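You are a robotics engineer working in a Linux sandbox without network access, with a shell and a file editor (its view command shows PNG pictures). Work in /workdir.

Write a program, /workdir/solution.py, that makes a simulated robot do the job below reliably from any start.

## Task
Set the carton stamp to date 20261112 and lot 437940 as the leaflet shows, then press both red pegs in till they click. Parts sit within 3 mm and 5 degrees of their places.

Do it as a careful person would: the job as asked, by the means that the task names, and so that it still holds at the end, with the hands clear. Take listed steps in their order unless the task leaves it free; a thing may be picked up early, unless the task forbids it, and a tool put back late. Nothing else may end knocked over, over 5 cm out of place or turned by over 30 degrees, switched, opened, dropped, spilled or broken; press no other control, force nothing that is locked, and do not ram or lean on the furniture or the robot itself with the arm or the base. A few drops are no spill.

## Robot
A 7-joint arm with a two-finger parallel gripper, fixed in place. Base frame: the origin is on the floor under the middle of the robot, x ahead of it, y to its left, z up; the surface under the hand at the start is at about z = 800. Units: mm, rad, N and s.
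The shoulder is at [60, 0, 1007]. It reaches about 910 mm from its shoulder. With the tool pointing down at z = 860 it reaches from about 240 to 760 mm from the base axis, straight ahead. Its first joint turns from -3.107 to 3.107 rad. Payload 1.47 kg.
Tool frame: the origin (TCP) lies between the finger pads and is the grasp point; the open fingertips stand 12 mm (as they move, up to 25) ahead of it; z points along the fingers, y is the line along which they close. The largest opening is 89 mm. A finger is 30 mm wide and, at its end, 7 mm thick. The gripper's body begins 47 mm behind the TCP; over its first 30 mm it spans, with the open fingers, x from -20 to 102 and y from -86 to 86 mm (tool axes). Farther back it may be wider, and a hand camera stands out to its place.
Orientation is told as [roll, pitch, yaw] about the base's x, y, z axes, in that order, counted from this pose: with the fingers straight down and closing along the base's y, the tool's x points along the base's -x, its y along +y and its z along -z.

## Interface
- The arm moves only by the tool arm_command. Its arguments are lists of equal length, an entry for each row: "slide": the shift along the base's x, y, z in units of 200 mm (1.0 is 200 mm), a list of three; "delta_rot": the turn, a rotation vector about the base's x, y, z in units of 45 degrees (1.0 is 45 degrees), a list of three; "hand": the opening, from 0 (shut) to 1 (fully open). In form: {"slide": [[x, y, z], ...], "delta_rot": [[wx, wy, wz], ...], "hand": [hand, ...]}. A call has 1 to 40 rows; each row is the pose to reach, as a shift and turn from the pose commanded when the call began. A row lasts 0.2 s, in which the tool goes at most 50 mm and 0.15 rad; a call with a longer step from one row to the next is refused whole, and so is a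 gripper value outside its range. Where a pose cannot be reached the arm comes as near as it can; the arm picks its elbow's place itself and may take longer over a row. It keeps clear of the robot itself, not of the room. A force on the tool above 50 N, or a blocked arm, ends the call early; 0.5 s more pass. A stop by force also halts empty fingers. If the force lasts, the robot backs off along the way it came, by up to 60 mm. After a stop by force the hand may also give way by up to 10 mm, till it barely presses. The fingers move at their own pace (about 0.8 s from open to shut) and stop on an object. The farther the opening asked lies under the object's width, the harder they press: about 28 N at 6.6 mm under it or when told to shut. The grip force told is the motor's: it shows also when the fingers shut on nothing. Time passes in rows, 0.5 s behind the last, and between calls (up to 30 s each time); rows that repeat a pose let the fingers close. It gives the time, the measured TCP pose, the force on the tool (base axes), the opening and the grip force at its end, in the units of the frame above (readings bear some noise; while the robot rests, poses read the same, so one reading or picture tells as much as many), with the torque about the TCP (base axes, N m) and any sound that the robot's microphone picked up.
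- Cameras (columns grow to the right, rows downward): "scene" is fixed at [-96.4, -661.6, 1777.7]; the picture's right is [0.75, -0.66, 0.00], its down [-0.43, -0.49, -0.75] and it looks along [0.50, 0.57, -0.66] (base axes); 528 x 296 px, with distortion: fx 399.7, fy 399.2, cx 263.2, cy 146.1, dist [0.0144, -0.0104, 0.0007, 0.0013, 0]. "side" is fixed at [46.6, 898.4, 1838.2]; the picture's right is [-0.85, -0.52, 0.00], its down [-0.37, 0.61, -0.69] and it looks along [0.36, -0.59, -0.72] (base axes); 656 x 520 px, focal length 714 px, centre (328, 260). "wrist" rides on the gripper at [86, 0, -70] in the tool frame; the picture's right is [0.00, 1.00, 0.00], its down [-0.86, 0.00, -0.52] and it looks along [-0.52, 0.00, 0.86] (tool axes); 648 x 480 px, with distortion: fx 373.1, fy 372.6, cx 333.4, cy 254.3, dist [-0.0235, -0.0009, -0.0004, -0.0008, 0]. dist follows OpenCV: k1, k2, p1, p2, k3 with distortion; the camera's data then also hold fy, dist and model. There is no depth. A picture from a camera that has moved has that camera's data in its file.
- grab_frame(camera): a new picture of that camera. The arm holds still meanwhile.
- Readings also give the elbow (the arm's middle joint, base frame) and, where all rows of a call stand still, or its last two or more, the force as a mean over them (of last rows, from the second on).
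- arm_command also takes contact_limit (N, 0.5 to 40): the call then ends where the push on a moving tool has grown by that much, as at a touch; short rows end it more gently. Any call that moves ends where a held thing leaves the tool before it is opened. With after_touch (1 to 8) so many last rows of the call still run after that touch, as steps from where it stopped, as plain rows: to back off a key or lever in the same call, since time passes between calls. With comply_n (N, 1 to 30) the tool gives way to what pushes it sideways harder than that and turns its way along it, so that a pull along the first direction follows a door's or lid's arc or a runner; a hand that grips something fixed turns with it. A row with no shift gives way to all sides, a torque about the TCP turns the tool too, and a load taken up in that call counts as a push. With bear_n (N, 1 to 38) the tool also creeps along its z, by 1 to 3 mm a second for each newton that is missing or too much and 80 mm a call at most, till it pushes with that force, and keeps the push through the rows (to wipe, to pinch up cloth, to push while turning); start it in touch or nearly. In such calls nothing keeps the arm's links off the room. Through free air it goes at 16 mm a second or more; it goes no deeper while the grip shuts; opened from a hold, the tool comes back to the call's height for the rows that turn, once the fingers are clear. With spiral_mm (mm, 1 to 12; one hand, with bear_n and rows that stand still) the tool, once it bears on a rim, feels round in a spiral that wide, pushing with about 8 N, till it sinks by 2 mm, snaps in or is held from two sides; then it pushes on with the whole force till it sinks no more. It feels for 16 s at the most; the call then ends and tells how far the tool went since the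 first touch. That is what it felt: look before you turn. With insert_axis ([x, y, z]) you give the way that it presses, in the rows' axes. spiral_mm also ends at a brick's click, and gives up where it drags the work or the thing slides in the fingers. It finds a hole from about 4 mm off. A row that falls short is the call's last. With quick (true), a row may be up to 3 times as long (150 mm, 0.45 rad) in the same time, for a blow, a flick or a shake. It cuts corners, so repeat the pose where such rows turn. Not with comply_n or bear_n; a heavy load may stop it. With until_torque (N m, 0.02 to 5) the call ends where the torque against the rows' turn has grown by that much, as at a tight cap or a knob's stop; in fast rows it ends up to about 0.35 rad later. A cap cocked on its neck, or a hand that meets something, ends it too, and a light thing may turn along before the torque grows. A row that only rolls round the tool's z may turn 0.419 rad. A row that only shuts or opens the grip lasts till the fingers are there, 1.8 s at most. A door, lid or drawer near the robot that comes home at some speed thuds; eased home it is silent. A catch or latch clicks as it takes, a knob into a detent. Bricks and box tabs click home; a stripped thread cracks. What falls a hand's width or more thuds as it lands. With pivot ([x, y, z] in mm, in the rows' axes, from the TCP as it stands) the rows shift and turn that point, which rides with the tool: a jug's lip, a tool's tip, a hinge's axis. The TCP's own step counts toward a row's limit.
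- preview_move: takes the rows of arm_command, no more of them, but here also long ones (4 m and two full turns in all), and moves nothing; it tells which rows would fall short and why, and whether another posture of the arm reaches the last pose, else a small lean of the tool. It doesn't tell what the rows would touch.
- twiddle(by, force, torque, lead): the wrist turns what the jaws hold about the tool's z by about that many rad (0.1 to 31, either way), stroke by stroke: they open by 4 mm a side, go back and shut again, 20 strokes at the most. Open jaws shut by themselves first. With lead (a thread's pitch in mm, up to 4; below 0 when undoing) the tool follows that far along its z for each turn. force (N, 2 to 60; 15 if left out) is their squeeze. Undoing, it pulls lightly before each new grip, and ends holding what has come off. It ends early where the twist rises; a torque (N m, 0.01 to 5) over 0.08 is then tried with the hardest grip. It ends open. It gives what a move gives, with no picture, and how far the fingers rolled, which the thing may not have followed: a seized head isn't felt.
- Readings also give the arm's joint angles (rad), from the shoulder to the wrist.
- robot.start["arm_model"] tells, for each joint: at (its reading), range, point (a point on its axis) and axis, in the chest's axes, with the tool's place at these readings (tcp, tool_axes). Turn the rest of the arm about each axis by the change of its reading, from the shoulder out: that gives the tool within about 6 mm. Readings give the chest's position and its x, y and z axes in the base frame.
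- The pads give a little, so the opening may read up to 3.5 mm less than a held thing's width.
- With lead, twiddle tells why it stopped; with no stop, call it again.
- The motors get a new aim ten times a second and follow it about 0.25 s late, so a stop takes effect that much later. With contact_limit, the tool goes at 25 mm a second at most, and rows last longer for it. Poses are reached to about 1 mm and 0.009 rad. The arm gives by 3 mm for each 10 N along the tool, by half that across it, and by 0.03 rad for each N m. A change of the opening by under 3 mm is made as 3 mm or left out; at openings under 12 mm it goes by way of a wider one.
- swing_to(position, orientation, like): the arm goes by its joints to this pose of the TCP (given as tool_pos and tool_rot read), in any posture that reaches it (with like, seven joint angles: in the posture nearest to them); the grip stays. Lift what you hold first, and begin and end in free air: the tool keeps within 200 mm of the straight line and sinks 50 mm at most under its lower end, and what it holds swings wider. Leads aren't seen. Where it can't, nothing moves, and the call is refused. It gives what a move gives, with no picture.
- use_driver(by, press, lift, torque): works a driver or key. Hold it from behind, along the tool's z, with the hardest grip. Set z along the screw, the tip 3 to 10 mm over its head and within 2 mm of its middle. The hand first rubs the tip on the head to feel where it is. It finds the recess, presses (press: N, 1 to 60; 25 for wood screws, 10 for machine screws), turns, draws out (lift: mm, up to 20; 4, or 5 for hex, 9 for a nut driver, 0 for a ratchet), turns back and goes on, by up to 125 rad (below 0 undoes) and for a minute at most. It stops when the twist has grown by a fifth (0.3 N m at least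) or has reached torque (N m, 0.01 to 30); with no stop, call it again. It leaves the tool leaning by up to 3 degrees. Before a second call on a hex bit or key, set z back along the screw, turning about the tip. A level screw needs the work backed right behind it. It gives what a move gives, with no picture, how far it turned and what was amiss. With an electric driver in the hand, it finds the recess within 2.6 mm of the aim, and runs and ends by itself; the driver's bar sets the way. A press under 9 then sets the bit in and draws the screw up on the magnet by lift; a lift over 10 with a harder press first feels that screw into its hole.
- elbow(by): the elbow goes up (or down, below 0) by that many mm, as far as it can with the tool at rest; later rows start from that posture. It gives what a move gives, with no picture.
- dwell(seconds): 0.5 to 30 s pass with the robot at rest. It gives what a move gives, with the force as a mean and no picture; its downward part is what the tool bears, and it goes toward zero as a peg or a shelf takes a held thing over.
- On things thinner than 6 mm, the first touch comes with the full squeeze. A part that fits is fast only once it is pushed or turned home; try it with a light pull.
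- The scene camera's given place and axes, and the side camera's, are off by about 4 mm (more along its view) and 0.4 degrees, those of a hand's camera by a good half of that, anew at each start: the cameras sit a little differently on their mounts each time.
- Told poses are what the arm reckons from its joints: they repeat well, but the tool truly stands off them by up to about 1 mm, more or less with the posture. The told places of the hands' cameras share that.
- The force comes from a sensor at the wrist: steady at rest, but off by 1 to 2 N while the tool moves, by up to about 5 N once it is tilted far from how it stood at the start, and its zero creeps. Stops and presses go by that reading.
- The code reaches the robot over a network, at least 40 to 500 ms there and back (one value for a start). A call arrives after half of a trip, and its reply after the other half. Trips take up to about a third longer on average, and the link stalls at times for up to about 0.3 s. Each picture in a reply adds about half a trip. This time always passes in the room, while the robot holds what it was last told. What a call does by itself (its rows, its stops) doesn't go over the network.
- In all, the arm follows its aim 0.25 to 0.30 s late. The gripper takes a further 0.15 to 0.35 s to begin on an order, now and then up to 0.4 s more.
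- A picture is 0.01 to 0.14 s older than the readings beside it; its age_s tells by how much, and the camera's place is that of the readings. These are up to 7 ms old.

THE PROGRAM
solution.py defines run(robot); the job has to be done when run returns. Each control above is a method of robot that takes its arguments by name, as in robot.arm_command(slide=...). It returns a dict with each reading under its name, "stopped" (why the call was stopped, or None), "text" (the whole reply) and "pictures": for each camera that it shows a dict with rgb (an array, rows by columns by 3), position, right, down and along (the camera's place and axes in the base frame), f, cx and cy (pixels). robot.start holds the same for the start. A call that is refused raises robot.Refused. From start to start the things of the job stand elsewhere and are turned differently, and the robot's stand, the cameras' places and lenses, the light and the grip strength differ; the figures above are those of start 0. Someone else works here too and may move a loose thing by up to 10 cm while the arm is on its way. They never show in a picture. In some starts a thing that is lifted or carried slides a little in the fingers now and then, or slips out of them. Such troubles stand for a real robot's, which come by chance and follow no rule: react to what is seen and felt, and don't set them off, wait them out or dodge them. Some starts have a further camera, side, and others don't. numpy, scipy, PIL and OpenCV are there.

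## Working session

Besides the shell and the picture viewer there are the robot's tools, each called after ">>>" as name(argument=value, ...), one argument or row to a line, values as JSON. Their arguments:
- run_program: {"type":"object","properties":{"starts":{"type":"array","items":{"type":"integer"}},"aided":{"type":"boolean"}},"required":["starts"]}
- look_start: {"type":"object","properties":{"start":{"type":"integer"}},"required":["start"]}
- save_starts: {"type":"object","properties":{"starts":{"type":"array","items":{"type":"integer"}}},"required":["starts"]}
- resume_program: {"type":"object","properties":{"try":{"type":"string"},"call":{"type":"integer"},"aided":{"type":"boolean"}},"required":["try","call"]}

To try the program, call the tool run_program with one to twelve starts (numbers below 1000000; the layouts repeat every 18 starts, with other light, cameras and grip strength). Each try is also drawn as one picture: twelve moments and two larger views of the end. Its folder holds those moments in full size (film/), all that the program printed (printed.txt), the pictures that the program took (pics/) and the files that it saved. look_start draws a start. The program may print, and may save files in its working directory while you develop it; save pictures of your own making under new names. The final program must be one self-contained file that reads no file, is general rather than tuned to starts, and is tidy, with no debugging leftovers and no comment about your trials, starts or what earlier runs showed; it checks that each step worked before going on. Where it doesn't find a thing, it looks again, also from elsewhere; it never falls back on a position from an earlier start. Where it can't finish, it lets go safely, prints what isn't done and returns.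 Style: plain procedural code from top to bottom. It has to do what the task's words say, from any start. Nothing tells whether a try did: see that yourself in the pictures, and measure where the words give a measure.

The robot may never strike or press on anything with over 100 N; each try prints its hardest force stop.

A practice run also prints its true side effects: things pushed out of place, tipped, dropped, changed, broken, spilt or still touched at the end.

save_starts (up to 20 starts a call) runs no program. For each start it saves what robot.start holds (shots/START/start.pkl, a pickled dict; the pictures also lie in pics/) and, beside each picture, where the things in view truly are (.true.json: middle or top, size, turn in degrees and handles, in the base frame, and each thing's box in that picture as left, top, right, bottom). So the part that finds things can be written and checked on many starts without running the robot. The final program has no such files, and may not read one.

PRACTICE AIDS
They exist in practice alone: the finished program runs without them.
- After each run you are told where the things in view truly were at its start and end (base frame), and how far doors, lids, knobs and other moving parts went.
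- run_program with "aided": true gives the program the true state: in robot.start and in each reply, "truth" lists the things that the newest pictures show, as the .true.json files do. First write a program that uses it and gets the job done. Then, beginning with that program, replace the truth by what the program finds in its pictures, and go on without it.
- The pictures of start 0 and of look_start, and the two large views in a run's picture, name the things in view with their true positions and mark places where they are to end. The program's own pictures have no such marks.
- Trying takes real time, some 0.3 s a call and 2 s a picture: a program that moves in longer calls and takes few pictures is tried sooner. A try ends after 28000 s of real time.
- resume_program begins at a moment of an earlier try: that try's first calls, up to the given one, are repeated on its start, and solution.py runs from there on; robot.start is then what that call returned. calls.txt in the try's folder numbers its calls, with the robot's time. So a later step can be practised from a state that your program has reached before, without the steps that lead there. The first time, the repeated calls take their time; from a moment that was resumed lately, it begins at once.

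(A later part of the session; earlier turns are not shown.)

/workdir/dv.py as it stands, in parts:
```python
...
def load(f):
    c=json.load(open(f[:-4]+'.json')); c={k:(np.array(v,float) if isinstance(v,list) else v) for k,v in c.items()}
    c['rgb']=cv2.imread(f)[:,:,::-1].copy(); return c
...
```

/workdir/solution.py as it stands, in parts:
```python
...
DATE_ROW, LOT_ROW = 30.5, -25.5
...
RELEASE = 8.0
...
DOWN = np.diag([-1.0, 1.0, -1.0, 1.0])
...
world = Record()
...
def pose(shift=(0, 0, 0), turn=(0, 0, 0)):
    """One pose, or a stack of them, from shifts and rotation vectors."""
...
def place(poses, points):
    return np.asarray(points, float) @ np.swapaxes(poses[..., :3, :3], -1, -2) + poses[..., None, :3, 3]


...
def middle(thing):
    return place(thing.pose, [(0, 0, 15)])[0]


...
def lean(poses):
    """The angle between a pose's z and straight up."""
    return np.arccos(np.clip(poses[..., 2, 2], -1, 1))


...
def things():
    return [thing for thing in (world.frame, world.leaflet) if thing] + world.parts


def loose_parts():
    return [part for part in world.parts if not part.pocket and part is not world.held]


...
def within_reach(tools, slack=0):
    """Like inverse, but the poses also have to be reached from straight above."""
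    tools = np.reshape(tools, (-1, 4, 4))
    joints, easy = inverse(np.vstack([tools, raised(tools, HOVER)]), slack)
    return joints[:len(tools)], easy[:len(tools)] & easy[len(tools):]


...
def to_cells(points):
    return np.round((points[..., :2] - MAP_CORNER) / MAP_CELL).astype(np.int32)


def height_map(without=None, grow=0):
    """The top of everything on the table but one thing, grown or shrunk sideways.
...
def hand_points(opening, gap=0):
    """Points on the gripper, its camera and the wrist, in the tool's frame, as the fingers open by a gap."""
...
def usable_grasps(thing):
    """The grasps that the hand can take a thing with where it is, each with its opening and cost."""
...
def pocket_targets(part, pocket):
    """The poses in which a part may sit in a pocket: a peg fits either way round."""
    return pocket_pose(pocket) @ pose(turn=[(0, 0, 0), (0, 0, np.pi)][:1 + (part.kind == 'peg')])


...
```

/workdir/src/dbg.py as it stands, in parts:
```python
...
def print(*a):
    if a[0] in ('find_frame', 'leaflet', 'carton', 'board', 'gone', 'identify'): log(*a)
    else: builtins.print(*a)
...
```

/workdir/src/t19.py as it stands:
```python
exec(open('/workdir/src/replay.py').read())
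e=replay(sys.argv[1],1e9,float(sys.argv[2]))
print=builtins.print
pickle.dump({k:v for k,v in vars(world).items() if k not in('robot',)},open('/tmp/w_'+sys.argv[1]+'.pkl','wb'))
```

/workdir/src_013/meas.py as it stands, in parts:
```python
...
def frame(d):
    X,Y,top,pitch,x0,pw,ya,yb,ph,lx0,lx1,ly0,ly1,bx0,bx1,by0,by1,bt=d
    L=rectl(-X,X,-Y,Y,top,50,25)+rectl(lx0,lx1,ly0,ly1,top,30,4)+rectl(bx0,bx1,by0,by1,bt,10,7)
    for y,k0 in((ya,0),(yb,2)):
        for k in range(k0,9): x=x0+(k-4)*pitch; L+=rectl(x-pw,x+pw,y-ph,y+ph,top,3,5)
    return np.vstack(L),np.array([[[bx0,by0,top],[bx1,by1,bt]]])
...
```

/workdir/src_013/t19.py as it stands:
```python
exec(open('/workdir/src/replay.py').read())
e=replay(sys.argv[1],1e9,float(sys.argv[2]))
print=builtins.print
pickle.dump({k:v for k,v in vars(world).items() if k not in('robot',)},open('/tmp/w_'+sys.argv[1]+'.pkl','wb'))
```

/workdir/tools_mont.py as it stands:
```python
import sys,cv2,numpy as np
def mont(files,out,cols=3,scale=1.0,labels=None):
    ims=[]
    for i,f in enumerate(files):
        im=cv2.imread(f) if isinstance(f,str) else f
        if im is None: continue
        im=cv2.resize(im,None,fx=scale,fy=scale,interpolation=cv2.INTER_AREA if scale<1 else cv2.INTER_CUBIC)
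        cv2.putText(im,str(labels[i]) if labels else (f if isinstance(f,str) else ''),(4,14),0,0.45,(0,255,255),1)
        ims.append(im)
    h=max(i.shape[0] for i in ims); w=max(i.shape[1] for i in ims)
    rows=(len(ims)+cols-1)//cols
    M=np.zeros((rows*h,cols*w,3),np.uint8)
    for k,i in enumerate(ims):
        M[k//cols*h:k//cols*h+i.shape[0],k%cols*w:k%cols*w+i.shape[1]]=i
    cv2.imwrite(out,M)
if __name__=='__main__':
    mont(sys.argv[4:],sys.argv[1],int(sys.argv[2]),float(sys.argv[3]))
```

```bash
cd /workdir && cat src/replay.py; cut -c1-170 runs/015_start182/trace.txt | sed -n 1,140p | grep -v "frame (\|find_frame\|leaflet\|carton\|board"
```

```text
"""exec this; replay(run, since, until) reruns the program on recorded replies till it diverges or the clock passes until."""
import sys,os,glob,pickle; sys.path.insert(0,'/workdir')
os.environ['OMP_NUM_THREADS']='1'; os.environ['OPENBLAS_NUM_THREADS']='1'
import cv2, numpy as np
from tools_mont import mont
def loadall(f):
    out=[]
    with open(f,'rb') as h:
        while True:
            try: out.append(pickle.load(h))
            except EOFError: return out
def pics(run): return sorted(glob.glob(f'/workdir/runs/{run}/pics/*wrist.png'),key=lambda f:int(f.split('/')[-1].split('_')[0]))
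class Halt(BaseException): pass
class Fake:
    class Refused(Exception): pass
    def __init__(s,run,until):
        L=loadall(f'/workdir/runs/{run}/replies.pkl'); s.start=L[0]; s.L=L[1:]; s.p=pics(run)[1:]; s.until=until
    def __getattr__(s,name):
        def call(**k):
            if not s.L: raise Halt('end')
            n,k0,r=s.L.pop(0)
            if n!=name: raise Halt(f'diverged at {r.get("clock")}: {name} vs {n}')
            if r.get('refused'): raise s.Refused()
            if name=='grab_frame': r['pictures']['wrist']['rgb']=cv2.imread(s.p.pop(0))[:,:,::-1].copy()
            elif r['clock']>s.until: raise Halt('until')
            return r
        return call
def replay(run_,since=0,until=1e9,src=None):
    g=globals(); exec(compile(open(src or f'/workdir/runs/{run_}/solution.py').read(),'sol','exec'),g); g['REPLAY']=[since]
    try: g['run'](Fake(run_,until))
    except Halt as e: builtins.print('HALT',e); return e
def overlay(v,ths,s=1,crop=None,half=60):
    im=cv2.resize(v.rgb,None,fx=s,fy=s,interpolation=cv2.INTER_CUBIC)
    for t in ths:
        if t.known:
            P=place(t.pose,model_edges(t.kind,t.digit)[:,:3]); uv=project(v,P[~hidden(v,P)])
            for u in uv: cv2.circle(im,tuple(np.round((u+.5)*s-.5).astype(int).tolist()),1 if s>2 else 0,(0,255,0),-1)
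        else:
            u=project(v,middle(t)); cv2.circle(im,tuple(np.round(u*s).astype(int).tolist()),20*s,(255,0,255),1)
    if crop is not None:
        h=half*s; c=(project(v,np.array(crop,float))*s).astype(int).clip(h,np.array(im.shape[1::-1])-h); im=im[c[1]-h:c[1]+h,c[0]-h:c[0]+h]
    return np.ascontiguousarray(im[:,:,::-1])
51s L13 frame [525.6 -58.3] 0.74 [-0.8  0.  -0.2] [0.01 0.07]
51s L13 new peg [701. -19. 814.] 472
51s L13 new block [ 475. -466.  814.] 1502
51s L13 new block [ 768. -628.  814.] 207
51s L13 gone block None [ 475. -466.  814.] [0. 0.]
51s L13 parts 6 2 2 1 1 2 3 5 9 4 5 8 1 0 7 4 0 8 peg? block?
62s L14 take 2 0.83 True [0.2 0.1 0. ] [688. 134. 815.] lean 1 open 32
71s L15 gripped 0.56 [0. 0. 0.] [-0.5  0.2  0. ] [0.6 0.3 0.5] [-0.3  0.2 -0.1] 20.1
82s L16 grip 0.57 0.56 0.1 [0. 0. 0.]
87s L16 SHORT stopped in row 7: the force on the tool changed by as much as was asked; the commanded pose now lies on the row's line, as far along as the tool got [ 0.4 -
87s L16 down [ 0.4 -0.3 -0.2] [0.0, -0.2, 0.5] lean 0 0
97s L17 take 2 0.8 True [0.1 0.1 0. ] [352. 162. 815.] lean 1 open 41
106s L18 gripped 0.59 [0. 0. 0.] [0.  0.3 0. ] [ 0.3 -0.1  0.3] [ 0.  -0.1 -0.3] 27.9
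112s L19 grip 0.64 0.59 0.6 [ 0. -0.  0.]
119s L19 in block [-0.2  0.2 18. ] [ 0.3  0.4 -0.3] [0.7, -0.2, 2.1] lean 0 27.9 []
122s L20 sits 0.87 [0.1 0.9 0.6] 1.0
132s L21 take 0 0.92 True [-0.1  0.1  0. ] [597.  55. 815.] lean 50 open 26
138s L22 gripped 0.69 [0. 0. 0.] [0.2 0.3 0.2] [ 0.   0.1 -0.5] [-0.1 -0.3 -0. ] 20.1
149s L23 grip 0.71 0.69 0.1 [-0. -0.  0.]
149s L23 new peg [414. 284. 814.] 405
154s L23 SHORT stopped in row 7: the force on the tool changed by as much as was asked; the commanded pose now lies on the row's line, as far along as the tool got [0.7 0
154s L23 down [ 0.7  0.4 -0. ] [-0.1, -0.2, 0.3] lean 50 0
162s L24 take 0 0.84 True [-0.1 -0.   0. ] [510.  90. 815.] lean 1 open 41
171s L25 gripped 0.61 [0. 0. 0.] [-0.3  0.3  0. ] [0.2 0.4 0.3] [-0.2 -0.  -0.3] 27.9
180s L26 grip 0.6 0.61 0.1 [-0. -0.  0.]
187s L26 SHORT stopped in row 6: the force on the tool changed by as much as was asked; the commanded pose now lies on the row's line, as far along as the tool got [-0.  
187s L26 in block [ 0.2  0.6 17.9] [-0.   0.3  9.1] [-0.1, 0.1, -0.4] lean 0 27.9 ["stopped in row 6: the force on the tool changed by as much as was asked; the commanded
190s L26 bear [-0.   0.1 -0.8] [-3.1, 0.3, 7.0] ['mean force: [-2.34, 0.2, 5.28]']
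191s L26 ease [457.0, -31.1, 848.0] [0.9, -1.3, 0.4]
194s L27 sits 0.86 [-0.1  1.   0.9] 1.0
204s L28 take 2 0.89 True [-0.  0.  0.] [576. 435. 815.] lean 1 open 41
213s L29 gripped 0.74 [0. 0. 0.] [ 0.2  0.3 -0. ] [ 0.   0.2 -0.2] [-0.2 -0.   0.2] 27.9
223s L30 grip 0.62 0.74 0.0 [ 0. -0.  0.]
227s L30 SHORT stopped in row 6: the force on the tool changed by as much as was asked; the commanded pose now lies on the row's line, as far along as the tool got [ 0.2 
227s L30 in block [ 0.2 -0.3 17.9] [ 0.2 -0.3 10.4] [-0.5, 0.3, 0.7] lean 0 27.9 ["stopped in row 6: the force on the tool changed by as much as was asked; the commanded 
230s L30 bear [ 0.2 -0.3 10.3] [-2.9, 0.2, 6.6] ['mean force: [-3.51, 0.18, 7.53]']
235s L30 spiral [-1.1 -0.1  0.2] [0.8, 0.7, -0.2] ['mean force: [-2.72, 1.19, 6.44]', 'the tool went since the first touch: [-1.6, 0.0, -10.0]', 'stopped in row 2: it san
238s L31 sits 0.89 [0.1 0.7 0.8] 1.6
247s L32 take 6 0.85 True [ 0.  -0.1  0. ] [ 495. -298.  815.] lean 1 open 32
256s L33 gripped 0.47 [0. 0. 0.] [-0.   0.3 -0. ] [ 0.3 -0.3 -0.1] [0.1 0.6 0.1] 20.1
270s L34 grip 0.44 0.47 0.1 [ 0. -0. -0.]
275s L34 SHORT stopped in row 7: the force on the tool changed by as much as was asked; the commanded pose now lies on the row's line, as far along as the tool got [ 0.1 
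275s L34 down [ 0.1 -0.6  0.1] [0.1, 0.1, 0.4] lean 1 0
282s L35 take 6 0.65 True [-0.5 -0.   0. ] [469.  79. 815.] lean 0 open 32
288s L36 gripped 0.67 [0. 0. 0.] [-0.3  0.3 -0. ] [0.1 0.3 0.3] [-0.1 -0.2  0.4] 20.1
292s L37 grip 0.65 0.67 0.1 [ 0. -0. -0.]
297s L37 SHORT stopped in row 7: the force on the tool changed by as much as was asked; the commanded pose now lies on the row's line, as far along as the tool got [ 0.4 
297s L37 down [ 0.4 -0.1 -0.2] [0.2, -0.1, 0.3] lean 0 0
304s L38 take 6 0.67 True [-0.3 -0.   0. ] [470.  80. 815.] lean 0 open 32
313s L39 gripped 0.51 [0. 0. 0.] [-0.2  0.4 -0. ] [ 0.2  0.2 -0.4] [-0.1 -0.1 -0.2] 20.1
317s L40 grip 0.59 0.51 0.2 [-0. -0.  0.]
322s L40 SHORT stopped in row 7: the force on the tool changed by as much as was asked; the commanded pose now lies on the row's line, as far along as the tool got [0.  0
322s L40 down [ 0.   0.4 -0.3] [-0.1, 0.0, 0.6] lean 0 0
330s L41 take 6 0.64 True [-0.1  0.5  0. ] [470.  81. 815.] lean 0 open 32
336s L42 gripped 0.63 [0. 0. 0.] [-0.8  0.2  0. ] [-0.3  0.1 -0.3] [0.3 0.2 0.4] 20.1
340s L43 grip 0.62 0.63 0.3 [0. 0. 0.]
344s L43 down [ 0.4 -0.4 -0.4] [0.1, -0.3, 2.5] lean 0 0
351s L44 take 6 0.72 True [-0.5  0.9  0. ] [470.  81. 815.] lean 0 open 32
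358s L45 gripped 0.58 [0. 0. 0.] [-0.   0.3  0. ] [-0.1 -0.1 -0.1] [0.2 0.2 0.1] 20.1
362s L46 grip 0.47 0.58 0.4 [-0.  0.  0.]
367s L46 SHORT stopped in row 7: the force on the tool changed by as much as was asked; the commanded pose now lies on the row's line, as far along as the tool got [ 0.5 
367s L46 down [ 0.5 -0.2 -0.3] [0.1, 0.1, 0.5] lean 0 0
374s L47 take 6 0.69 True [-0.9  0.7  0. ] [529.  80. 815.] lean 0 open 32
383s L48 gripped 0.49 [0. 0. 0.] [-0.3  0.3 -0. ] [-0.3  0.1  0.4] [ 0.  -0.1 -0.1] 20.1
388s L49 grip 0.46 0.49 0.6 [-0. -0. -0.]
393s L49 SHORT stopped in row 7: the force on the tool changed by as much as was asked; the commanded pose now lies on the row's line, as far along as the tool got [0.4 0
393s L49 down [ 0.4  0.  -0.2] [0.3, -0.1, 0.5] lean 0 0
400s L50 take 6 0.69 True [-0.1  0.7  0. ] [470.  81. 815.] lean 0 open 32
408s L51 gripped 0.41 [0. 0. 0.] [-0.2  0.3  0. ] [-0.   0.6 -0. ] [-0.1 -0.   0.2] 20.1
412s L52 grip 0.35 0.41 0.3 [-0.  0. -0.]
418s L52 SHORT stopped in row 7: the force on the tool changed by as much as was asked; the commanded pose now lies on the row's line, as far along as the tool got [0.5 0
418s L52 down [ 0.5  0.3 -0.2] [0.3, 0.0, 0.4] lean 0 0
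425s L53 take 6 0.67 True [-0.3  0.2  0. ] [500. 111. 815.] lean 0 open 32
431s L54 gripped 0.57 [0. 0. 0.] [-0.5  0.3 -0. ] [-0.4 -0.4  0.6] [ 0.  -0.1 -0.1] 20.1
435s L55 grip 0.5 0.57 0.3 [ 0. -0. -0.]
440s L55 down [ 0.3 -0.1 -0.1] [-0.9, -0.1, 3.5] lean 0 0
447s L56 take 6 0.69 True [-0.   0.5  0. ] [470.  80. 815.] lean 0 open 32
454s L57 gripped 0.64 [0. 0. 0.] [-0.8  0.4  0. ] [-0.3 -0.   0.1] [-0.3  0.3 -0.4] 20.1
458s L58 grip 0.63 0.64 0.1 [ 0. -0. -0.]
462s L58 down [ 0.5  0.2 -0.3] [-0.6, -0.5, 3.2] lean 0 0
469s L59 take 6 0.7 True [-0.2  0.7  0. ] [470.  81. 815.] lean 0 open 32
476s L60 gripped 0.59 [0. 0. 0.] [-0.3  0.3 -0. ] [ 0.5 -0.2 -0. ] [-0.4 -0.1  0.2] 20.1
480s L61 grip 0.49 0.59 0.2 [0. 0. 0.]
484s L61 down [ 0.4 -0.  -0.1] [-0.4, 0.1, 2.8] lean 0 0
492s L62 take 6 0.69 True [-0.8 -0.1  0. ] [500. 110. 815.] lean 0 open 32
500s L63 gripped 0.56 [0. 0. 0.] [-0.1  0.4 -0. ] [ 0.2 -0.3  0.9] [-0.1 -0.1 -0.1] 20.1
505s L64 grip 0.48 0.56 1.3 [-0.  0. -0.]
505s L64 SLID 0.6 [-1.  -0.1  3.5] [ 0.   1.4 -0.1]
510s L64 down [-0.1  0.3 -1.2] [0.2, 0.1, 2.3] lean 1 0
517s L65 take 6 0.64 True [-0.2  0.7  0. ] [410.  81. 815.] lean 0 open 32
526s L66 gripped 0.48 [0. 0. 0.] [-0.4  0.3  0. ] [0.1 0.2 0.7] [0.1 0.  0.1] 20.1
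530s L67 grip 0.48 0.48 0.1 [-0.  0.  0.]
535s L67 SHORT stopped in row 7: the force on the tool changed by as much as was asked; the commanded pose now lies on the row's line, as far along as the tool got [0.5 1
535s L67 down [ 0.5  1.3 -0.3] [0.1, 0.0, 0.2] lean 0 0
542s L68 take 6 0.72 True [-0.6 -0.7  0. ] [440.  81. 815.] lean 0 open 32
552s L69 gripped 0.59 [0. 0. 0.] [-0.4  0.4  0. ] [0.8 0.5 0.2] [-0.   0.  -0.1] 20.1
556s L70 grip 0.57 0.59 0.0 [0. 0. 0.]
560s L70 SHORT stopped in row 7: the force on the tool changed by as much as was asked; the commanded pose now lies on the row's line, as far along as the tool got [-0.2 
560s L70 down [-0.2  0.1 -0.7] [-0.1, 0.1, 0.7] lean 0 0
568s L71 take 6 0.63 True [-0.2  0.2  0. ] [410.  80. 815.] lean 0 open 32
574s L72 gripped 0.55 [0. 0. 0.] [-0.3  0.3 -0. ] [ 0.2 -0.2  0.3] [ 0.2 -0.3  0.3] 20.1
578s L73 grip 0.46 0.55 0.1 [ 0. -0.  0.]
582s L73 down [ 0.  -0.1 -0.4] [-0.2, -0.1, 3.2] lean 0 0
590s L74 take 6 0.69 True [-0.1  0.5  0. ] [440.  80. 815.] lean 0 open 32
597s L75 gripped 0.6 [0. 0. 0.] [-0.3  0.3  0. ] [0.4 0.  0.4] [ 0.4 -0.1  0.2] 20.1
602s L76 grip 0.47 0.6 0.1 [ 0. -0.  0.]
606s L76 down [ 0.6 -0.3 -0.4] [-0.5, 0.3, 2.7] lean 0 0
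614s L77 take 6 0.66 True [-0.4  0.1  0. ] [500.  80. 815.] lean 0 open 32
623s L78 gripped 0.48 [0. 0. 0.] [-0.3  0.3 -0. ] [-0.1 -0.4  0.4] [-0.  -0.1  0.2] 20.1
627s L79 grip 0.45 0.48 0.0 [-0.  0.  0.]
632s L79 SHORT stopped in row 7: the force on the tool changed by as much as was asked; the commanded pose now lies on the row's line, as far along as the tool got [0.7 0
632s L79 down [ 0.7  0.2 -0.6] [0.2, 0.0, 0.4] lean 0 0
639s L80 take 6 0.71 True [-0.7  0.1  0. ] [440.  80. 815.] lean 0 open 32
645s L81 gripped 0.57 [0. 0. 0.] [-0.3  0.3  0. ] [-0.2  0.1  0.3] [ 0.3  0.2 -0.3] 20.1
649s L82 grip 0.49 0.57 0.1 [ 0. -0. -0.]
654s L82 SHORT stopped in row 7: the force on the tool changed by as much as was asked; the commanded pose now lies on the row's line, as far along as the tool got [ 0.1 
654s L82 down [ 0.1 -0.3 -0.5] [-0.2, 0.1, 0.7] lean 0 0
661s L83 take 6 0.73 True [-0.3  0.4  0. ] [410.  80. 815.] lean 0 open 32
670s L84 gripped 0.57 [0. 0. 0.] [-0.4  0.3 -0. ] [ 0.6 -0.4  0.3] [ 0.1 -0.2 -0.2] 20.1
675s L85 grip 0.53 0.57 0.4 [ 0.  0. -0.]
679s L85 down [ 0.6  0.1 -0.2] [-0.6, -0.2, 2.8] lean 0 0
```

```bash
cd /workdir && for s in 187 188 189; do python3 - <<EOF
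import pickle
f=open('runs/015_start$s/replies.pkl','rb')
pickle.load(f)
while True:
    try: n,k,r=pickle.load(f)
    except EOFError: break
    if r.get('stopped') and 'force' in r['stopped'].lower(): print($s,r['clock'],n,r['stopped'][:120],r['tool_pos'],r['force'],{a:b for a,b in k.items() if a not in('slide','delta_rot','hand')})
EOF
done
```

```text
187 486.2 arm_command stopped in row 7: the force on the tool changed by as much as was asked; the commanded pose now lies on the row's line,  [485.3, 309.4, 827.6] [0.0, 0.4, 0.4] {'contact_limit': 4}
187 561.1 arm_command stopped in row 7: the force on the tool changed by as much as was asked; the commanded pose now lies on the row's line,  [449.6, 320.3, 833.9] [0.0, 0.3, 0.6] {'contact_limit': 4}
187 622.7 arm_command stopped in row 8: the force on the tool changed by as much as was asked; the commanded pose now lies on the row's line,  [557.6, -44.3, 858.0] [0.2, 1.1, 0.1] {'contact_limit': 6}
187 717.1 arm_command stopped in row 7: the force on the tool changed by as much as was asked; the commanded pose now lies on the row's line,  [710.6, 70.7, 834.2] [0.4, 0.2, 0.5] {'contact_limit': 4}
187 745.4 arm_command stopped in row 7: the force on the tool changed by as much as was asked; the commanded pose now lies on the row's line,  [615.2, -88.4, 863.4] [-0.3, 0.5, 0.3] {'contact_limit': 6}
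187 774.4 arm_command stopped in row 7: the force on the tool changed by as much as was asked; the commanded pose now lies on the row's line,  [614.9, -88.3, 862.7] [0.2, 0.1, 0.2] {'contact_limit': 6}
187 810.0 arm_command stopped in row 6: the force on the tool changed by as much as was asked; the commanded pose now lies on the row's line,  [614.7, -88.5, 863.5] [-0.3, 1.4, 0.9] {'contact_limit': 6}
187 846.6 arm_command stopped in row 5: the force on the tool changed by as much as was asked; the commanded pose now lies on the row's line,  [614.2, -88.9, 863.3] [0.2, 1.3, 0.1] {'contact_limit': 6}
187 870.7 arm_command stopped in row 7: the force on the tool changed by as much as was asked; the commanded pose now lies on the row's line,  [615.3, -88.7, 862.0] [0.3, 0.8, 1.8] {'contact_limit': 6}
187 897.5 arm_command stopped in row 2: the force on the tool passed its limit at 50 N (the readings are from after the stop); the commanded p [612.3, -88.5, 852.2] [1.4, 0.4, 0.8] {}
187 943.8 arm_command stopped in row 7: the force on the tool changed by as much as was asked; the commanded pose now lies on the row's line,  [440.6, -80.4, 833.3] [0.2, 0.5, 0.5] {'contact_limit': 4}
187 972.4 arm_command stopped in row 6: the force on the tool changed by as much as was asked; the commanded pose now lies on the row's line,  [558.7, -90.0, 862.4] [0.0, 0.4, 0.5] {'contact_limit': 6}
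188 158.6 arm_command stopped in row 7: the force on the tool changed by as much as was asked; the commanded pose now lies on the row's line,  [506.2, 260.1, 835.6] [-0.3, 0.3, 1.0] {'contact_limit': 4}
188 217.1 arm_command stopped in row 7: the force on the tool changed by as much as was asked; the commanded pose now lies on the row's line,  [659.4, 110.1, 855.6] [-0.4, 0.2, 0.0] {'contact_limit': 6}
188 247.6 arm_command stopped in row 7: the force on the tool changed by as much as was asked; the commanded pose now lies on the row's line,  [659.8, 86.9, 855.8] [-0.5, 0.0, 0.0] {'contact_limit': 6}
188 336.0 arm_command stopped in row 6: the force on the tool changed by as much as was asked; the commanded pose now lies on the row's line,  [602.5, 157.8, 855.5] [0.0, -1.3, 0.7] {'contact_limit': 6}
188 455.1 arm_command stopped in row 7: the force on the tool changed by as much as was asked; the commanded pose now lies on the row's line,  [500.6, 278.5, 833.1] [0.0, 0.1, 0.9] {'contact_limit': 4}
188 482.4 arm_command stopped in row 8: the force on the tool changed by as much as was asked; the commanded pose now lies on the row's line,  [603.0, 132.3, 849.1] [-0.3, 1.4, 0.7] {'contact_limit': 6}
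188 596.1 arm_command stopped in row 5: the force on the tool changed by as much as was asked; the commanded pose now lies on the row's line,  [604.7, 43.9, 858.8] [-0.7, 0.4, 0.2] {'contact_limit': 6}
188 684.7 arm_command stopped in row 7: the force on the tool changed by as much as was asked; the commanded pose now lies on the row's line,  [500.6, 280.3, 833.7] [-0.5, 0.4, 0.9] {'contact_limit': 4}
188 711.4 arm_command stopped in row 7: the force on the tool changed by as much as was asked; the commanded pose now lies on the row's line,  [661.2, 14.2, 861.4] [-0.1, 0.4, -0.3] {'contact_limit': 6}
188 765.2 arm_command stopped in row 7: the force on the tool changed by as much as was asked; the commanded pose now lies on the row's line,  [498.7, 261.5, 829.7] [-0.5, 0.5, 0.7] {'contact_limit': 4}
188 798.4 arm_command stopped in row 7: the force on the tool changed by as much as was asked; the commanded pose now lies on the row's line,  [470.5, 310.3, 833.5] [-0.5, 0.5, 0.9] {'contact_limit': 4}
188 867.6 arm_command stopped in row 6: the force on the tool changed by as much as was asked; the commanded pose now lies on the row's line,  [606.2, 13.0, 862.6] [-0.8, 1.1, 0.7] {'contact_limit': 6}
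188 893.8 arm_command stopped in row 2: the force on the tool passed its limit at 50 N (the readings are from after the stop); the commanded p [603.8, 13.3, 851.8] [-2.6, 0.4, 2.1] {}
189 147.8 arm_command stopped in row 6: the force on the tool changed by as much as was asked; the commanded pose now lies on the row's line,  [569.5, 354.1, 855.5] [-0.9, 0.7, 0.9] {'contact_limit': 6}
189 338.8 arm_command stopped in row 7: the force on the tool changed by as much as was asked; the commanded pose now lies on the row's line,  [338.1, 338.8, 833.5] [0.2, -0.4, 0.5] {'contact_limit': 4}
189 434.2 arm_command stopped in row 7: the force on the tool changed by as much as was asked; the commanded pose now lies on the row's line,  [567.5, 92.2, 843.4] [-0.1, -0.4, 1.0] {'contact_limit': 4}
189 481.1 arm_command stopped in row 7: the force on the tool changed by as much as was asked; the commanded pose now lies on the row's line,  [603.5, 247.1, 855.0] [-0.6, -0.3, 0.4] {'contact_limit': 6}
189 532.2 arm_command stopped in row 7: the force on the tool changed by as much as was asked; the commanded pose now lies on the row's line,  [542.3, 89.8, 830.1] [-0.2, 0.2, 0.1] {'contact_limit': 4}
189 554.9 arm_command stopped in row 7: the force on the tool changed by as much as was asked; the commanded pose now lies on the row's line,  [658.8, 271.7, 862.1] [-0.4, 0.1, 2.2] {'contact_limit': 6}
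189 581.0 arm_command stopped in row 2: the force on the tool passed its limit at 51 N (the readings are from after the stop); the commanded p [658.3, 271.4, 851.6] [0.7, 1.1, 0.4] {}
189 614.1 arm_command stopped in row 7: the force on the tool changed by as much as was asked; the commanded pose now lies on the row's line,  [530.1, 169.2, 830.0] [0.0, 0.1, 0.7] {'contact_limit': 4}
189 660.5 arm_command stopped in row 5: the force on the tool changed by as much as was asked; the commanded pose now lies on the row's line,  [623.1, 229.6, 863.4] [-0.1, 0.0, -0.2] {'contact_limit': 6}
```

```bash
cd /workdir && grep -h " in peg\| press \|spiral\| bear " runs/015_start187/trace.txt | tail -42 | cut -c1-200 | sed 's/  */ /g'; echo; grep -h " in peg\| press " runs/015_start189/trace.txt | cut -c1-180 | sed 's/  */ /g'
```

```text
625s L87 bear [-1.3 0.5 7.9] [-3.1, 3.1, 7.5] ['mean force: [-2.84, 3.07, 7.3]']
745s L105 in peg [ 0.1 -0.3 18.6] [-0.7 0.3 11.1] [-0.3, 0.5, 0.3] lean 0 15.6 ["stopped in row 7: the force on the tool changed by as much as was asked; the commanded pose now lies on the row's line
748s L105 bear [-0.9 0.7 10.9] [-2.3, 1.9, 7.8] ['mean force: [-2.18, 1.83, 7.41]']
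765s L105 spiral [-0.8 0.9 10. ] [-9.1, 1.5, 10.5] ['mean force: [-2.35, 2.37, 7.74]', 'the tool went since the first touch: [0.1, -0.1, -0.9]']
774s L106 in peg [-0. -0. 18.6] [ 0.1 0.2 10.5] [0.2, 0.1, 0.2] lean 0 15.9 ["stopped in row 7: the force on the tool changed by as much as was asked; the commanded pose now lies on the row's line,
777s L106 bear [-0. 0.3 10.4] [-2.4, 0.2, 8.0] ['mean force: [-2.23, 0.07, 7.39]']
794s L106 spiral [-0.2 0.3 10. ] [-0.7, -1.1, 10.5] ['mean force: [0.59, 1.53, 7.66]', 'the tool went since the first touch: [0.0, 0.2, -0.4]']
810s L107 in peg [ 0.2 0.1 17.7] [-0.5 0.4 11.2] [-0.3, 1.4, 0.9] lean 0 15.9 ["stopped in row 6: the force on the tool changed by as much as was asked; the commanded pose now lies on the row's line
813s L107 bear [-0.5 0.8 11. ] [-2.0, 2.8, 7.9] ['mean force: [-1.71, 2.7, 7.24]']
830s L107 spiral [-2.5 -1.5 11.3] [3.4, -2.0, 7.9] ['mean force: [0.24, 0.54, 7.55]', 'the tool went since the first touch: [-2.3, 1.8, 0.4]']
847s L108 in peg [ 0.1 -0.1 18.4] [-0.3 -0.1 11. ] [0.2, 1.3, 0.1] lean 0 15.9 ["stopped in row 5: the force on the tool changed by as much as was asked; the commanded pose now lies on the row's line,
849s L108 bear [-0.4 1. 10.2] [-1.7, 2.6, 8.2] ['mean force: [-1.51, 2.23, 7.08]']
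858s L108 spiral [-0.8 1.4 9.8] [-1.1, 1.1, 2.6] ['mean force: [-1.53, 1.35, 7.85]', 'the tool went since the first touch: [0.3, 0.4, -0.4]', 'stopped in row 2: it sank and bears again, or is held f
871s L109 in peg [ 0.3 -0.1 18.6] [-0.7 1. 9.6] [0.3, 0.8, 1.8] lean 0 15.9 ["stopped in row 7: the force on the tool changed by as much as was asked; the commanded pose now lies on the row's line,
873s L109 bear [-0.4 1.1 9. ] [-1.3, 1.9, 8.5] ['mean force: [-0.59, 1.78, 6.89]']
891s L109 spiral [-0.4 -2.7 5. ] [1.7, 0.8, 7.1] ['mean force: [0.36, 0.86, 7.57]', 'the tool went since the first touch: [-3.7, -0.1, -4.0]']
892s L109 press [-2.6 0.3 5. ] [-0.2 -2.7 -1.6] [-1.2, 0.8, 11.1] [0.09, 0.06, 0.01] []
893s L109 press [-2.3 0.5 4.4] [-0.1 -2.7 -1.6] [-3.2, 1.2, 15.5] [0.13, 0.16, 0.02] []
895s L109 press [-2.2 0.8 3.8] [-0.4 -2.8 -1.7] [-3.0, 1.2, 19.4] [0.16, 0.1, 0.0] []
896s L109 press [-2.2 0.7 3.6] [-0.3 -2.9 -1.6] [-4.2, 1.9, 22.9] [0.2, 0.14, 0.02] []
898s L109 press [-2.1 1. -0.2] [-0.2 -2.9 -1.6] [1.4, 0.4, 0.8] [0.02, 0.02, 0.02] ['heard: snap', 'stops so far: 1, the hardest at 50 N', 'stopped in row 2: the force on the tool passed its limit a
972s L120 in peg [ 0.5 0.7 17.3] [-0.8 0.3 10.9] [0.0, 0.4, 0.5] lean 0 15.9 ['stops so far: 1, the hardest at 50 N', "stopped in row 6: the force on the tool changed by as much as was asked; the co
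975s L120 bear [-0.7 0.3 10.7] [-1.6, 1.2, 6.3] ['mean force: [-2.36, 1.31, 7.15]', 'stops so far: 1, the hardest at 50 N']
980s L120 spiral [-0.6 -0.2 5.5] [1.3, -0.1, -0.1] ['mean force: [-2.2, 1.92, 7.02]', 'the tool went since the first touch: [-0.7, 0.0, -5.2]', 'stops so far: 1, the hardest at 50 N', 'stopped in row
981s L120 press [-0.1 0.5 5.5] [ 0.1 -0.4 0. ] [-2.1, 0.8, 5.7] [-0.02, 0.12, 0.02] ['stops so far: 1, the hardest at 50 N']
983s L120 press [0.1 0.5 5.2] [ 0.2 -0.4 0. ] [-4.4, 0.9, 10.5] [0.06, 0.21, 0.04] ['stops so far: 1, the hardest at 50 N']
984s L120 press [-0.2 0.5 4.8] [ 0.3 -0.7 0.1] [-4.8, 1.1, 14.7] [0.06, 0.25, 0.06] ['stops so far: 1, the hardest at 50 N']
985s L120 press [-0.2 0.3 3.9] [ 0.4 -0.8 0.1] [-4.7, 2.0, 16.8] [0.07, 0.23, 0.05] ['stops so far: 1, the hardest at 50 N']
987s L120 press [-0.4 0.8 0.2] [ 0.2 -0.9 0.1] [-1.7, 0.7, 13.7] [0.02, 0.19, 0.01] ['heard: snap', 'stops so far: 1, the hardest at 50 N']

555s L101 in peg [ 0.4 -0.5 17.4] [-1. 0.7 9.6] [-0.4, 0.1, 2.2] lean 0 16.1 ["stopped in row 7: the force on the tool changed by as much as was asked; the commanded pose now li
575s L101 press [-0.5 1.2 4.5] [-0.1 -0.7 0.1] [-3.5, -1.9, 11.5] [-0.04, 0.18, 0.04] []
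576s L101 press [-0.6 1.1 4.5] [-0.1 -0.9 0.1] [-4.7, -2.1, 14.7] [-0.01, 0.19, 0.01] []
577s L101 press [-0.5 1.1 4.1] [ 0. -0.9 -0. ] [-4.5, -2.5, 19.1] [-0.07, 0.32, 0.01] []
578s L101 press [-0.6 1. 3.9] [ 0.1 -0.8 -0.1] [-4.7, -2.5, 20.5] [-0.02, 0.26, -0.01] []
579s L101 press [-0.8 1. 3.5] [ 0.4 -1.1 -0. ] [-3.7, -2.1, 23.0] [-0.01, 0.2, -0.01] []
580s L101 press [-0.8 1. 2.9] [ 0.5 -1.4 -0. ] [-3.0, -1.4, 24.8] [0.02, 0.2, 0.0] []
581s L101 press [-0.7 0.9 -0.9] [ 0.6 -1.1 -0.2] [0.7, 1.1, 0.4] [-0.08, 0.02, 0.02] ['heard: snap', 'stops so far: 1, the hardest at 51 N', 'stopped in row 2: the force on the to
660s L115 in peg [-0.1 -0.1 18.3] [-0.9 -0.2 11.8] [-0.1, 0.0, -0.2] lean 0 16.1 ['stops so far: 1, the hardest at 51 N', "stopped in row 5: the force on the tool changed by as muc
671s L115 press [-5.8 -0.9 5.5] [ 2.2 -3.8 0.5] [-2.4, -0.6, 4.5] [-0.03, 0.1, -0.01] ['stops so far: 1, the hardest at 51 N']
672s L115 press [-5.7 -0.9 5.4] [ 2.2 -3.8 0.6] [-4.6, -1.5, 8.9] [-0.08, 0.21, 0.02] ['stops so far: 1, the hardest at 51 N']
673s L115 press [-5.8 -0.7 5. ] [ 2.3 -4.1 0.5] [-3.9, -1.5, 12.4] [-0.04, 0.16, 0.01] ['stops so far: 1, the hardest at 51 N']
674s L115 press [-5.9 -0.9 4.6] [ 2.5 -4.2 0.5] [-5.1, -1.4, 16.2] [-0.02, 0.19, 0.0] ['stops so far: 1, the hardest at 51 N']
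675s L115 press [-6. -0.9 4.2] [ 2.5 -4.4 0.4] [-5.2, -2.4, 18.7] [-0.01, 0.22, -0.01] ['stops so far: 1, the hardest at 51 N']
676s L115 press [-6.1 -0.7 3.6] [ 2.6 -4.6 0.4] [-4.2, -2.0, 21.9] [-0.06, 0.24, 0.01] ['stops so far: 1, the hardest at 51 N']
677s L115 press [-6.2 -0.8 3.5] [ 2.7 -4.9 0.4] [-4.5, -1.7, 24.2] [0.0, 0.21, 0.0] ['stops so far: 1, the hardest at 51 N']
678s L115 press [-6.1 -0.9 1.1] [ 2.8 -4.6 0.4] [-2.7, -0.3, 25.1] [-0.04, 0.39, -0.04] ['stops so far: 1, the hardest at 51 N']
679s L115 press [-6.1 -0.9 1.1] [ 2.9 -4.7 0.4] [-2.0, -0.5, 28.6] [-0.03, 0.47, -0.01] ['stops so far: 1, the hardest at 51 N']
680s L115 press [-6.1 -1. 1. ] [ 2.9 -4.7 0.4] [-3.6, -1.1, 31.6] [-0.03, 0.53, -0.02] ['stops so far: 1, the hardest at 51 N']
681s L115 press [-6.1 -1. 1. ] [ 2.9 -4.7 0.4] [-3.5, -2.1, 34.0] [-0.04, 0.61, 0.0] ['stops so far: 1, the hardest at 51 N']
682s L115 press [-6.1 -1. 1. ] [ 2.9 -4.8 0.4] [-3.6, -1.4, 36.3] [-0.05, 0.66, -0.01] ['stops so far: 1, the hardest at 51 N']
683s L115 press [-6.1 -1.1 0.9] [ 3.1 -4.9 0.5] [-2.0, -1.1, 38.2] [-0.06, 0.73, 0.02] ['heard: snap', 'stops so far: 1, the hardest at 51 N']
```

```bash
cd /workdir && time python3 src/t19.py 015_start182 278
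```

```text
HALT until
real	0m23.772s
user	0m22.339s
sys	0m0.810s
```

```bash
cd /workdir && cat > src/t27.py <<'EOF'
import sys,pickle,builtins,time
exec(open('/workdir/solution.py').read()); REPLAY=[0]
vars(world).update(pickle.load(open('/tmp/w_'+sys.argv[1]+'.pkl','rb'))); world.grasps={}; world.hands={}
print=builtins.print
np.set_printoptions(suppress=True,linewidth=200)
D=lambda T:np.round(np.degrees(lean(T@DOWN)))
for t in world.furniture+things(): print(t.kind,t.digit,t.known,t.sure,t.pocket,middle(t).round(),np.degrees(np.arctan2(t.pose[1,0],t.pose[0,0])).round())
print(world.held and world.held.digit)
p=world.held or [q for q in loose_parts() if q.digit=='6'][0]
world.held=None
p.pose=pose((470,80,800),(0,0,0.05))
U=[g for g in usable_grasps(p) if g.inserts]; print(len(U))
T=pocket_targets(p,(DATE_ROW,3))
H=height_map(p)
rows=[]
for g in U:
    tool=T[0]@g.pose
    j,e=within_reach(tool,-3)
    P=place(tool,hand_points(g.width,RELEASE)); c=to_cells(P); gap=P[:,2]-H[c[:,1],c[:,0]]; i=gap.argmin()
    rows.append((g.cost,D(tool),e[0],j[0].round(2),gap.min().round(1),place(np.linalg.inv(world.frame.pose),[P[i]])[0].round(1),g.pose[:3,3].round(1)))
for r in sorted(rows,key=lambda r:r[0])[:14]: print(*r)
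print(sum(r[2] for r in rows), sum(r[4]>0.3 for r in rows))
for r in sorted(rows,key=lambda r:-r[4])[:6]: print(*r)
EOF
python3 src/t27.py 015_start182
```

```text
carton None True True None [ 548. -232.  815.] -87.0
board None True True None [ 631. -210.  815.] -1.0
board None True True None [633. 291. 815.] 180.0
frame None True True None [526. -59. 815.] 3.0
leaflet None True True None [806. -13. 813.] -87.0
block 1 True True None [729. 404. 815.] -60.0
block 1 True True None [686. 471. 815.] 147.0
block 5 True True None [ 689. -259.  821.] -90.0
block 4 True True None [ 643. -231.  821.] -174.0
block 5 True True None [ 630. -159.  821.] -91.0
block 8 True True None [ 570. -209.  821.] -90.0
block 7 True True None [ 438. -193.  815.] 75.0
block 8 True True None [ 570. -160.  821.] -90.0
peg None False False None [701. -19. 814.] 0.0
block None False False None [ 768. -628.  814.] 0.0
block 1 True True None [594. 110. 815.] -151.0
block 2 True True None [440. 260. 815.] -0.0
block 2 True True (30.5, 0) [429. -34. 820.] 3.0
block 0 True True None [441. 170. 815.] -0.0
block 4 True True None [664.  60. 815.] -145.0
block 9 True True None [717. -99. 815.] 9.0
peg None False False None [414. 284. 814.] 0.0
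block 0 True True (30.5, 1) [453. -32. 820.] 3.0
block 3 True True None [522. 201. 815.] 9.0
block 2 True True (30.5, 2) [477. -31. 820.] 3.0
block 6 True True None [470.  79. 815.] -0.0
None
78
0.12001686138810183 0.0 True [-0.07  0.1   0.    2.32  0.    0.73 -0.12] -21.6 [ 5.2 73.7 87.1] [ 0.   0.  37.2]
0.12001698983310231 0.0 True [-0.07  0.09  0.    2.32  0.    0.74 -0.12] -18.6 [ 5.2 73.7 90.1] [ 0.   0.  40.2]
0.18739588400024787 0.0 True [-0.07  0.11  0.    2.3   0.    0.73 -0.12] -21.6 [ 5.5 78.8 87.1] [ 4.5 -0.  37.2]
0.18739601076993284 0.0 True [-0.07  0.1   0.    2.3   0.    0.74 -0.12] -18.6 [ 5.5 78.8 90.1] [ 4.5 -0.  40.2]
0.18764044896189908 0.0 True [-0.07  0.08  0.    2.34  0.    0.72 -0.12] -21.6 [11.5 73.7 87.1] [-4.5  0.  37.2]
0.187640579040385 0.0 True [-0.07  0.08  0.    2.33  0.    0.73 -0.12] -18.6 [11.5 73.7 90.1] [-4.5  0.  40.2]
0.2547774356278687 0.0 True [-0.07  0.12  0.    2.29  0.    0.73 -0.12] -21.6 [10.  78.8 87.1] [ 9.  -0.  37.2]
0.2552667313767743 0.0 True [-0.07  0.07  0.    2.35  0.    0.72 -0.12] -21.6 [ 7.  73.7 87.1] [-9.   0.  37.2]
0.28966926799573334 0.0 True [-0.07  0.08  0.    2.32  0.    0.74 -0.12] -16.1 [ 5.2 73.7 92.6] [ 0.   0.  42.7]
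0.3570482876185242 0.0 True [-0.07  0.1   0.    2.3   0.    0.75 -0.12] -16.1 [ 5.5 78.8 92.6] [ 4.5 -0.  42.7]
0.3572928584815095 0.0 True [-0.07  0.07  0.    2.33  0.    0.74 -0.12] -16.1 [11.5 73.7 92.6] [-4.5  0.  42.7]
0.3721340824234903 0.0 True [-0.07  0.12  0.    2.28  0.    0.74 -0.12] -18.6 [10.  78.8 90.1] [ 9.  -0.  40.2]
0.3726233847819431 0.0 True [-0.07  0.06  0.    2.35  0.    0.73 -0.12] -18.6 [ 7.  73.7 90.1] [-9.   0.  40.2]
0.37941201364771904 10.0 True [-0.06  0.21  0.    2.13 -0.02  0.97 -0.1 ] -29.5 [26.  73.7 79.3] [ 2.8 -0.  36.9]
78 0
1.3292324748547375 10.0 True [-0.07 -0.01  0.    2.48  0.05  0.51 -0.16] -5.0 [  7.5  73.7 103.8] [-0.1  0.  47.5]
1.3442743525657062 10.0 True [-0.07  0.01  0.    2.46  0.04  0.5  -0.16] -6.5 [ 12.3  73.7 102.3] [ 4.7 -0.  46.1]
0.9109072126081681 10.0 True [-0.07 -0.01  0.    2.48  0.05  0.5  -0.16] -7.3 [  7.9  73.7 101.5] [ 0.3 -0.  45.3]
1.0828339645115974 10.0 True [-0.07  0.01  0.    2.46  0.05  0.5  -0.16] -8.7 [ 12.7  73.7 100.1] [ 5.1 -0.  43.9]
0.5448771612704573 10.0 True [-0.07  0.    0.    2.48  0.05  0.49 -0.16] -9.4 [ 8.3 73.7 99.4] [ 0.7 -0.  43.1]
1.2619370033630741 10.0 True [-0.07 -0.02  0.    2.49  0.05  0.5  -0.17] -10.2 [-38.9  19.2  24.4] [-4.5  0.  46.8]
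```

```bash
cd /workdir && grep "carton\|board\|leaflet" runs/015_start182/trace.txt; ls runs/015_start182/pics | head -20; grep -h carton runs/01[0-5]*/trace.txt | awk '{$1="";$2="";print}' | tr '\n' ';' | cut -c1-3000; cat pm.py; python3 pm.py 015_start182 4 0.55 0-12
```

```text
28s L9 leaflet [798. -13.] 3.58 0.56
28s L9 carton [ 548. -232.] 1.22
28s L9 board [ 631. -210.] 4.57
28s L9 board [633. 291.] 4.24
000_scene.json
000_scene.png
000_side.json
000_side.png
000_wrist.json
000_wrist.png
004_wrist.json
004_wrist.png
006_wrist.json
006_wrist.png
009_wrist.json
009_wrist.png
011_wrist.json
011_wrist.png
013_wrist.json
013_wrist.png
016_wrist.json
016_wrist.png
018_wrist.json
018_wrist.png
  carton [652. 553.] 1.77;  carton [656. 558.] 1.48;  carton [642. 552.] 1.55;  carton [648. 601.] 1.99;  carton [655. 555.] 1.72;  carton [664. 552.] 1.38;  carton [739. 561.] 2.18;  carton [649. 554.] 1.56;  carton [642. 610.] 2.07;  carton [695. 654.] 1.62;  carton [655. 553.] 1.7;  carton [667. 555.] 1.39;  carton [642. 604.] 1.94;  carton [749. 556.] 2.19;  carton [206. 705.] 1.85;  carton [648. 506.] 2.61;  carton [ 76. 853.] 1.55;  carton [643. 547.] 1.55;  carton [643. 449.] 3.9;  carton [650. 452.] 1.54;  carton [693. 652.] 1.64;  carton [217. 716.] 1.51;  carton [688. 495.] 2.24;  carton [643. 603.] 2.0;  carton [738. 559.] 2.19;  carton [649. 504.] 2.55;  carton [653. 454.] 2.43;  carton [650. 603.] 1.92;  carton [643. 451.] 3.94;  carton [274. 633.] 1.8;  carton [654. 552.] 2.4;  carton [700. 506.] 2.22;  carton [643. 605.] 1.91;  carton [737. 558.] 2.15;  carton [651. 504.] 2.51;  carton [654. 451.] 2.43;  carton [642. 452.] 3.94;  carton [273. 632.] 1.82;  carton [654. 557.] 2.38;  carton [644. 555.] 1.98;  carton [652. 554.] 2.4;  carton [ 548. -232.] 1.22;  carton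 [648. 603.] 1.85;  carton [652. 454.] 3.08;  carton [651. 453.] 2.29;  carton [282. 647.] 1.78;  carton [648. 556.] 2.35;  carton [692. 657.] 1.66;  carton [212. 706.] 1.79;
import sys,glob
from tools_mont import mont
fs=sorted(glob.glob(f'/workdir/runs/{sys.argv[1]}/pics/*wrist.png'),key=lambda f:int(f.split('/')[-1].split('_')[0]))
idx=[]
for a in sys.argv[4:]:
    idx+= list(range(int(a.split('-')[0]),int(a.split('-')[-1])+1))
idx=[i for i in idx if i<len(fs)]
mont([fs[i] for i in idx],'/workdir/view/a.png',int(sys.argv[2]),float(sys.argv[3]),[f'L{i}' for i in idx])
```

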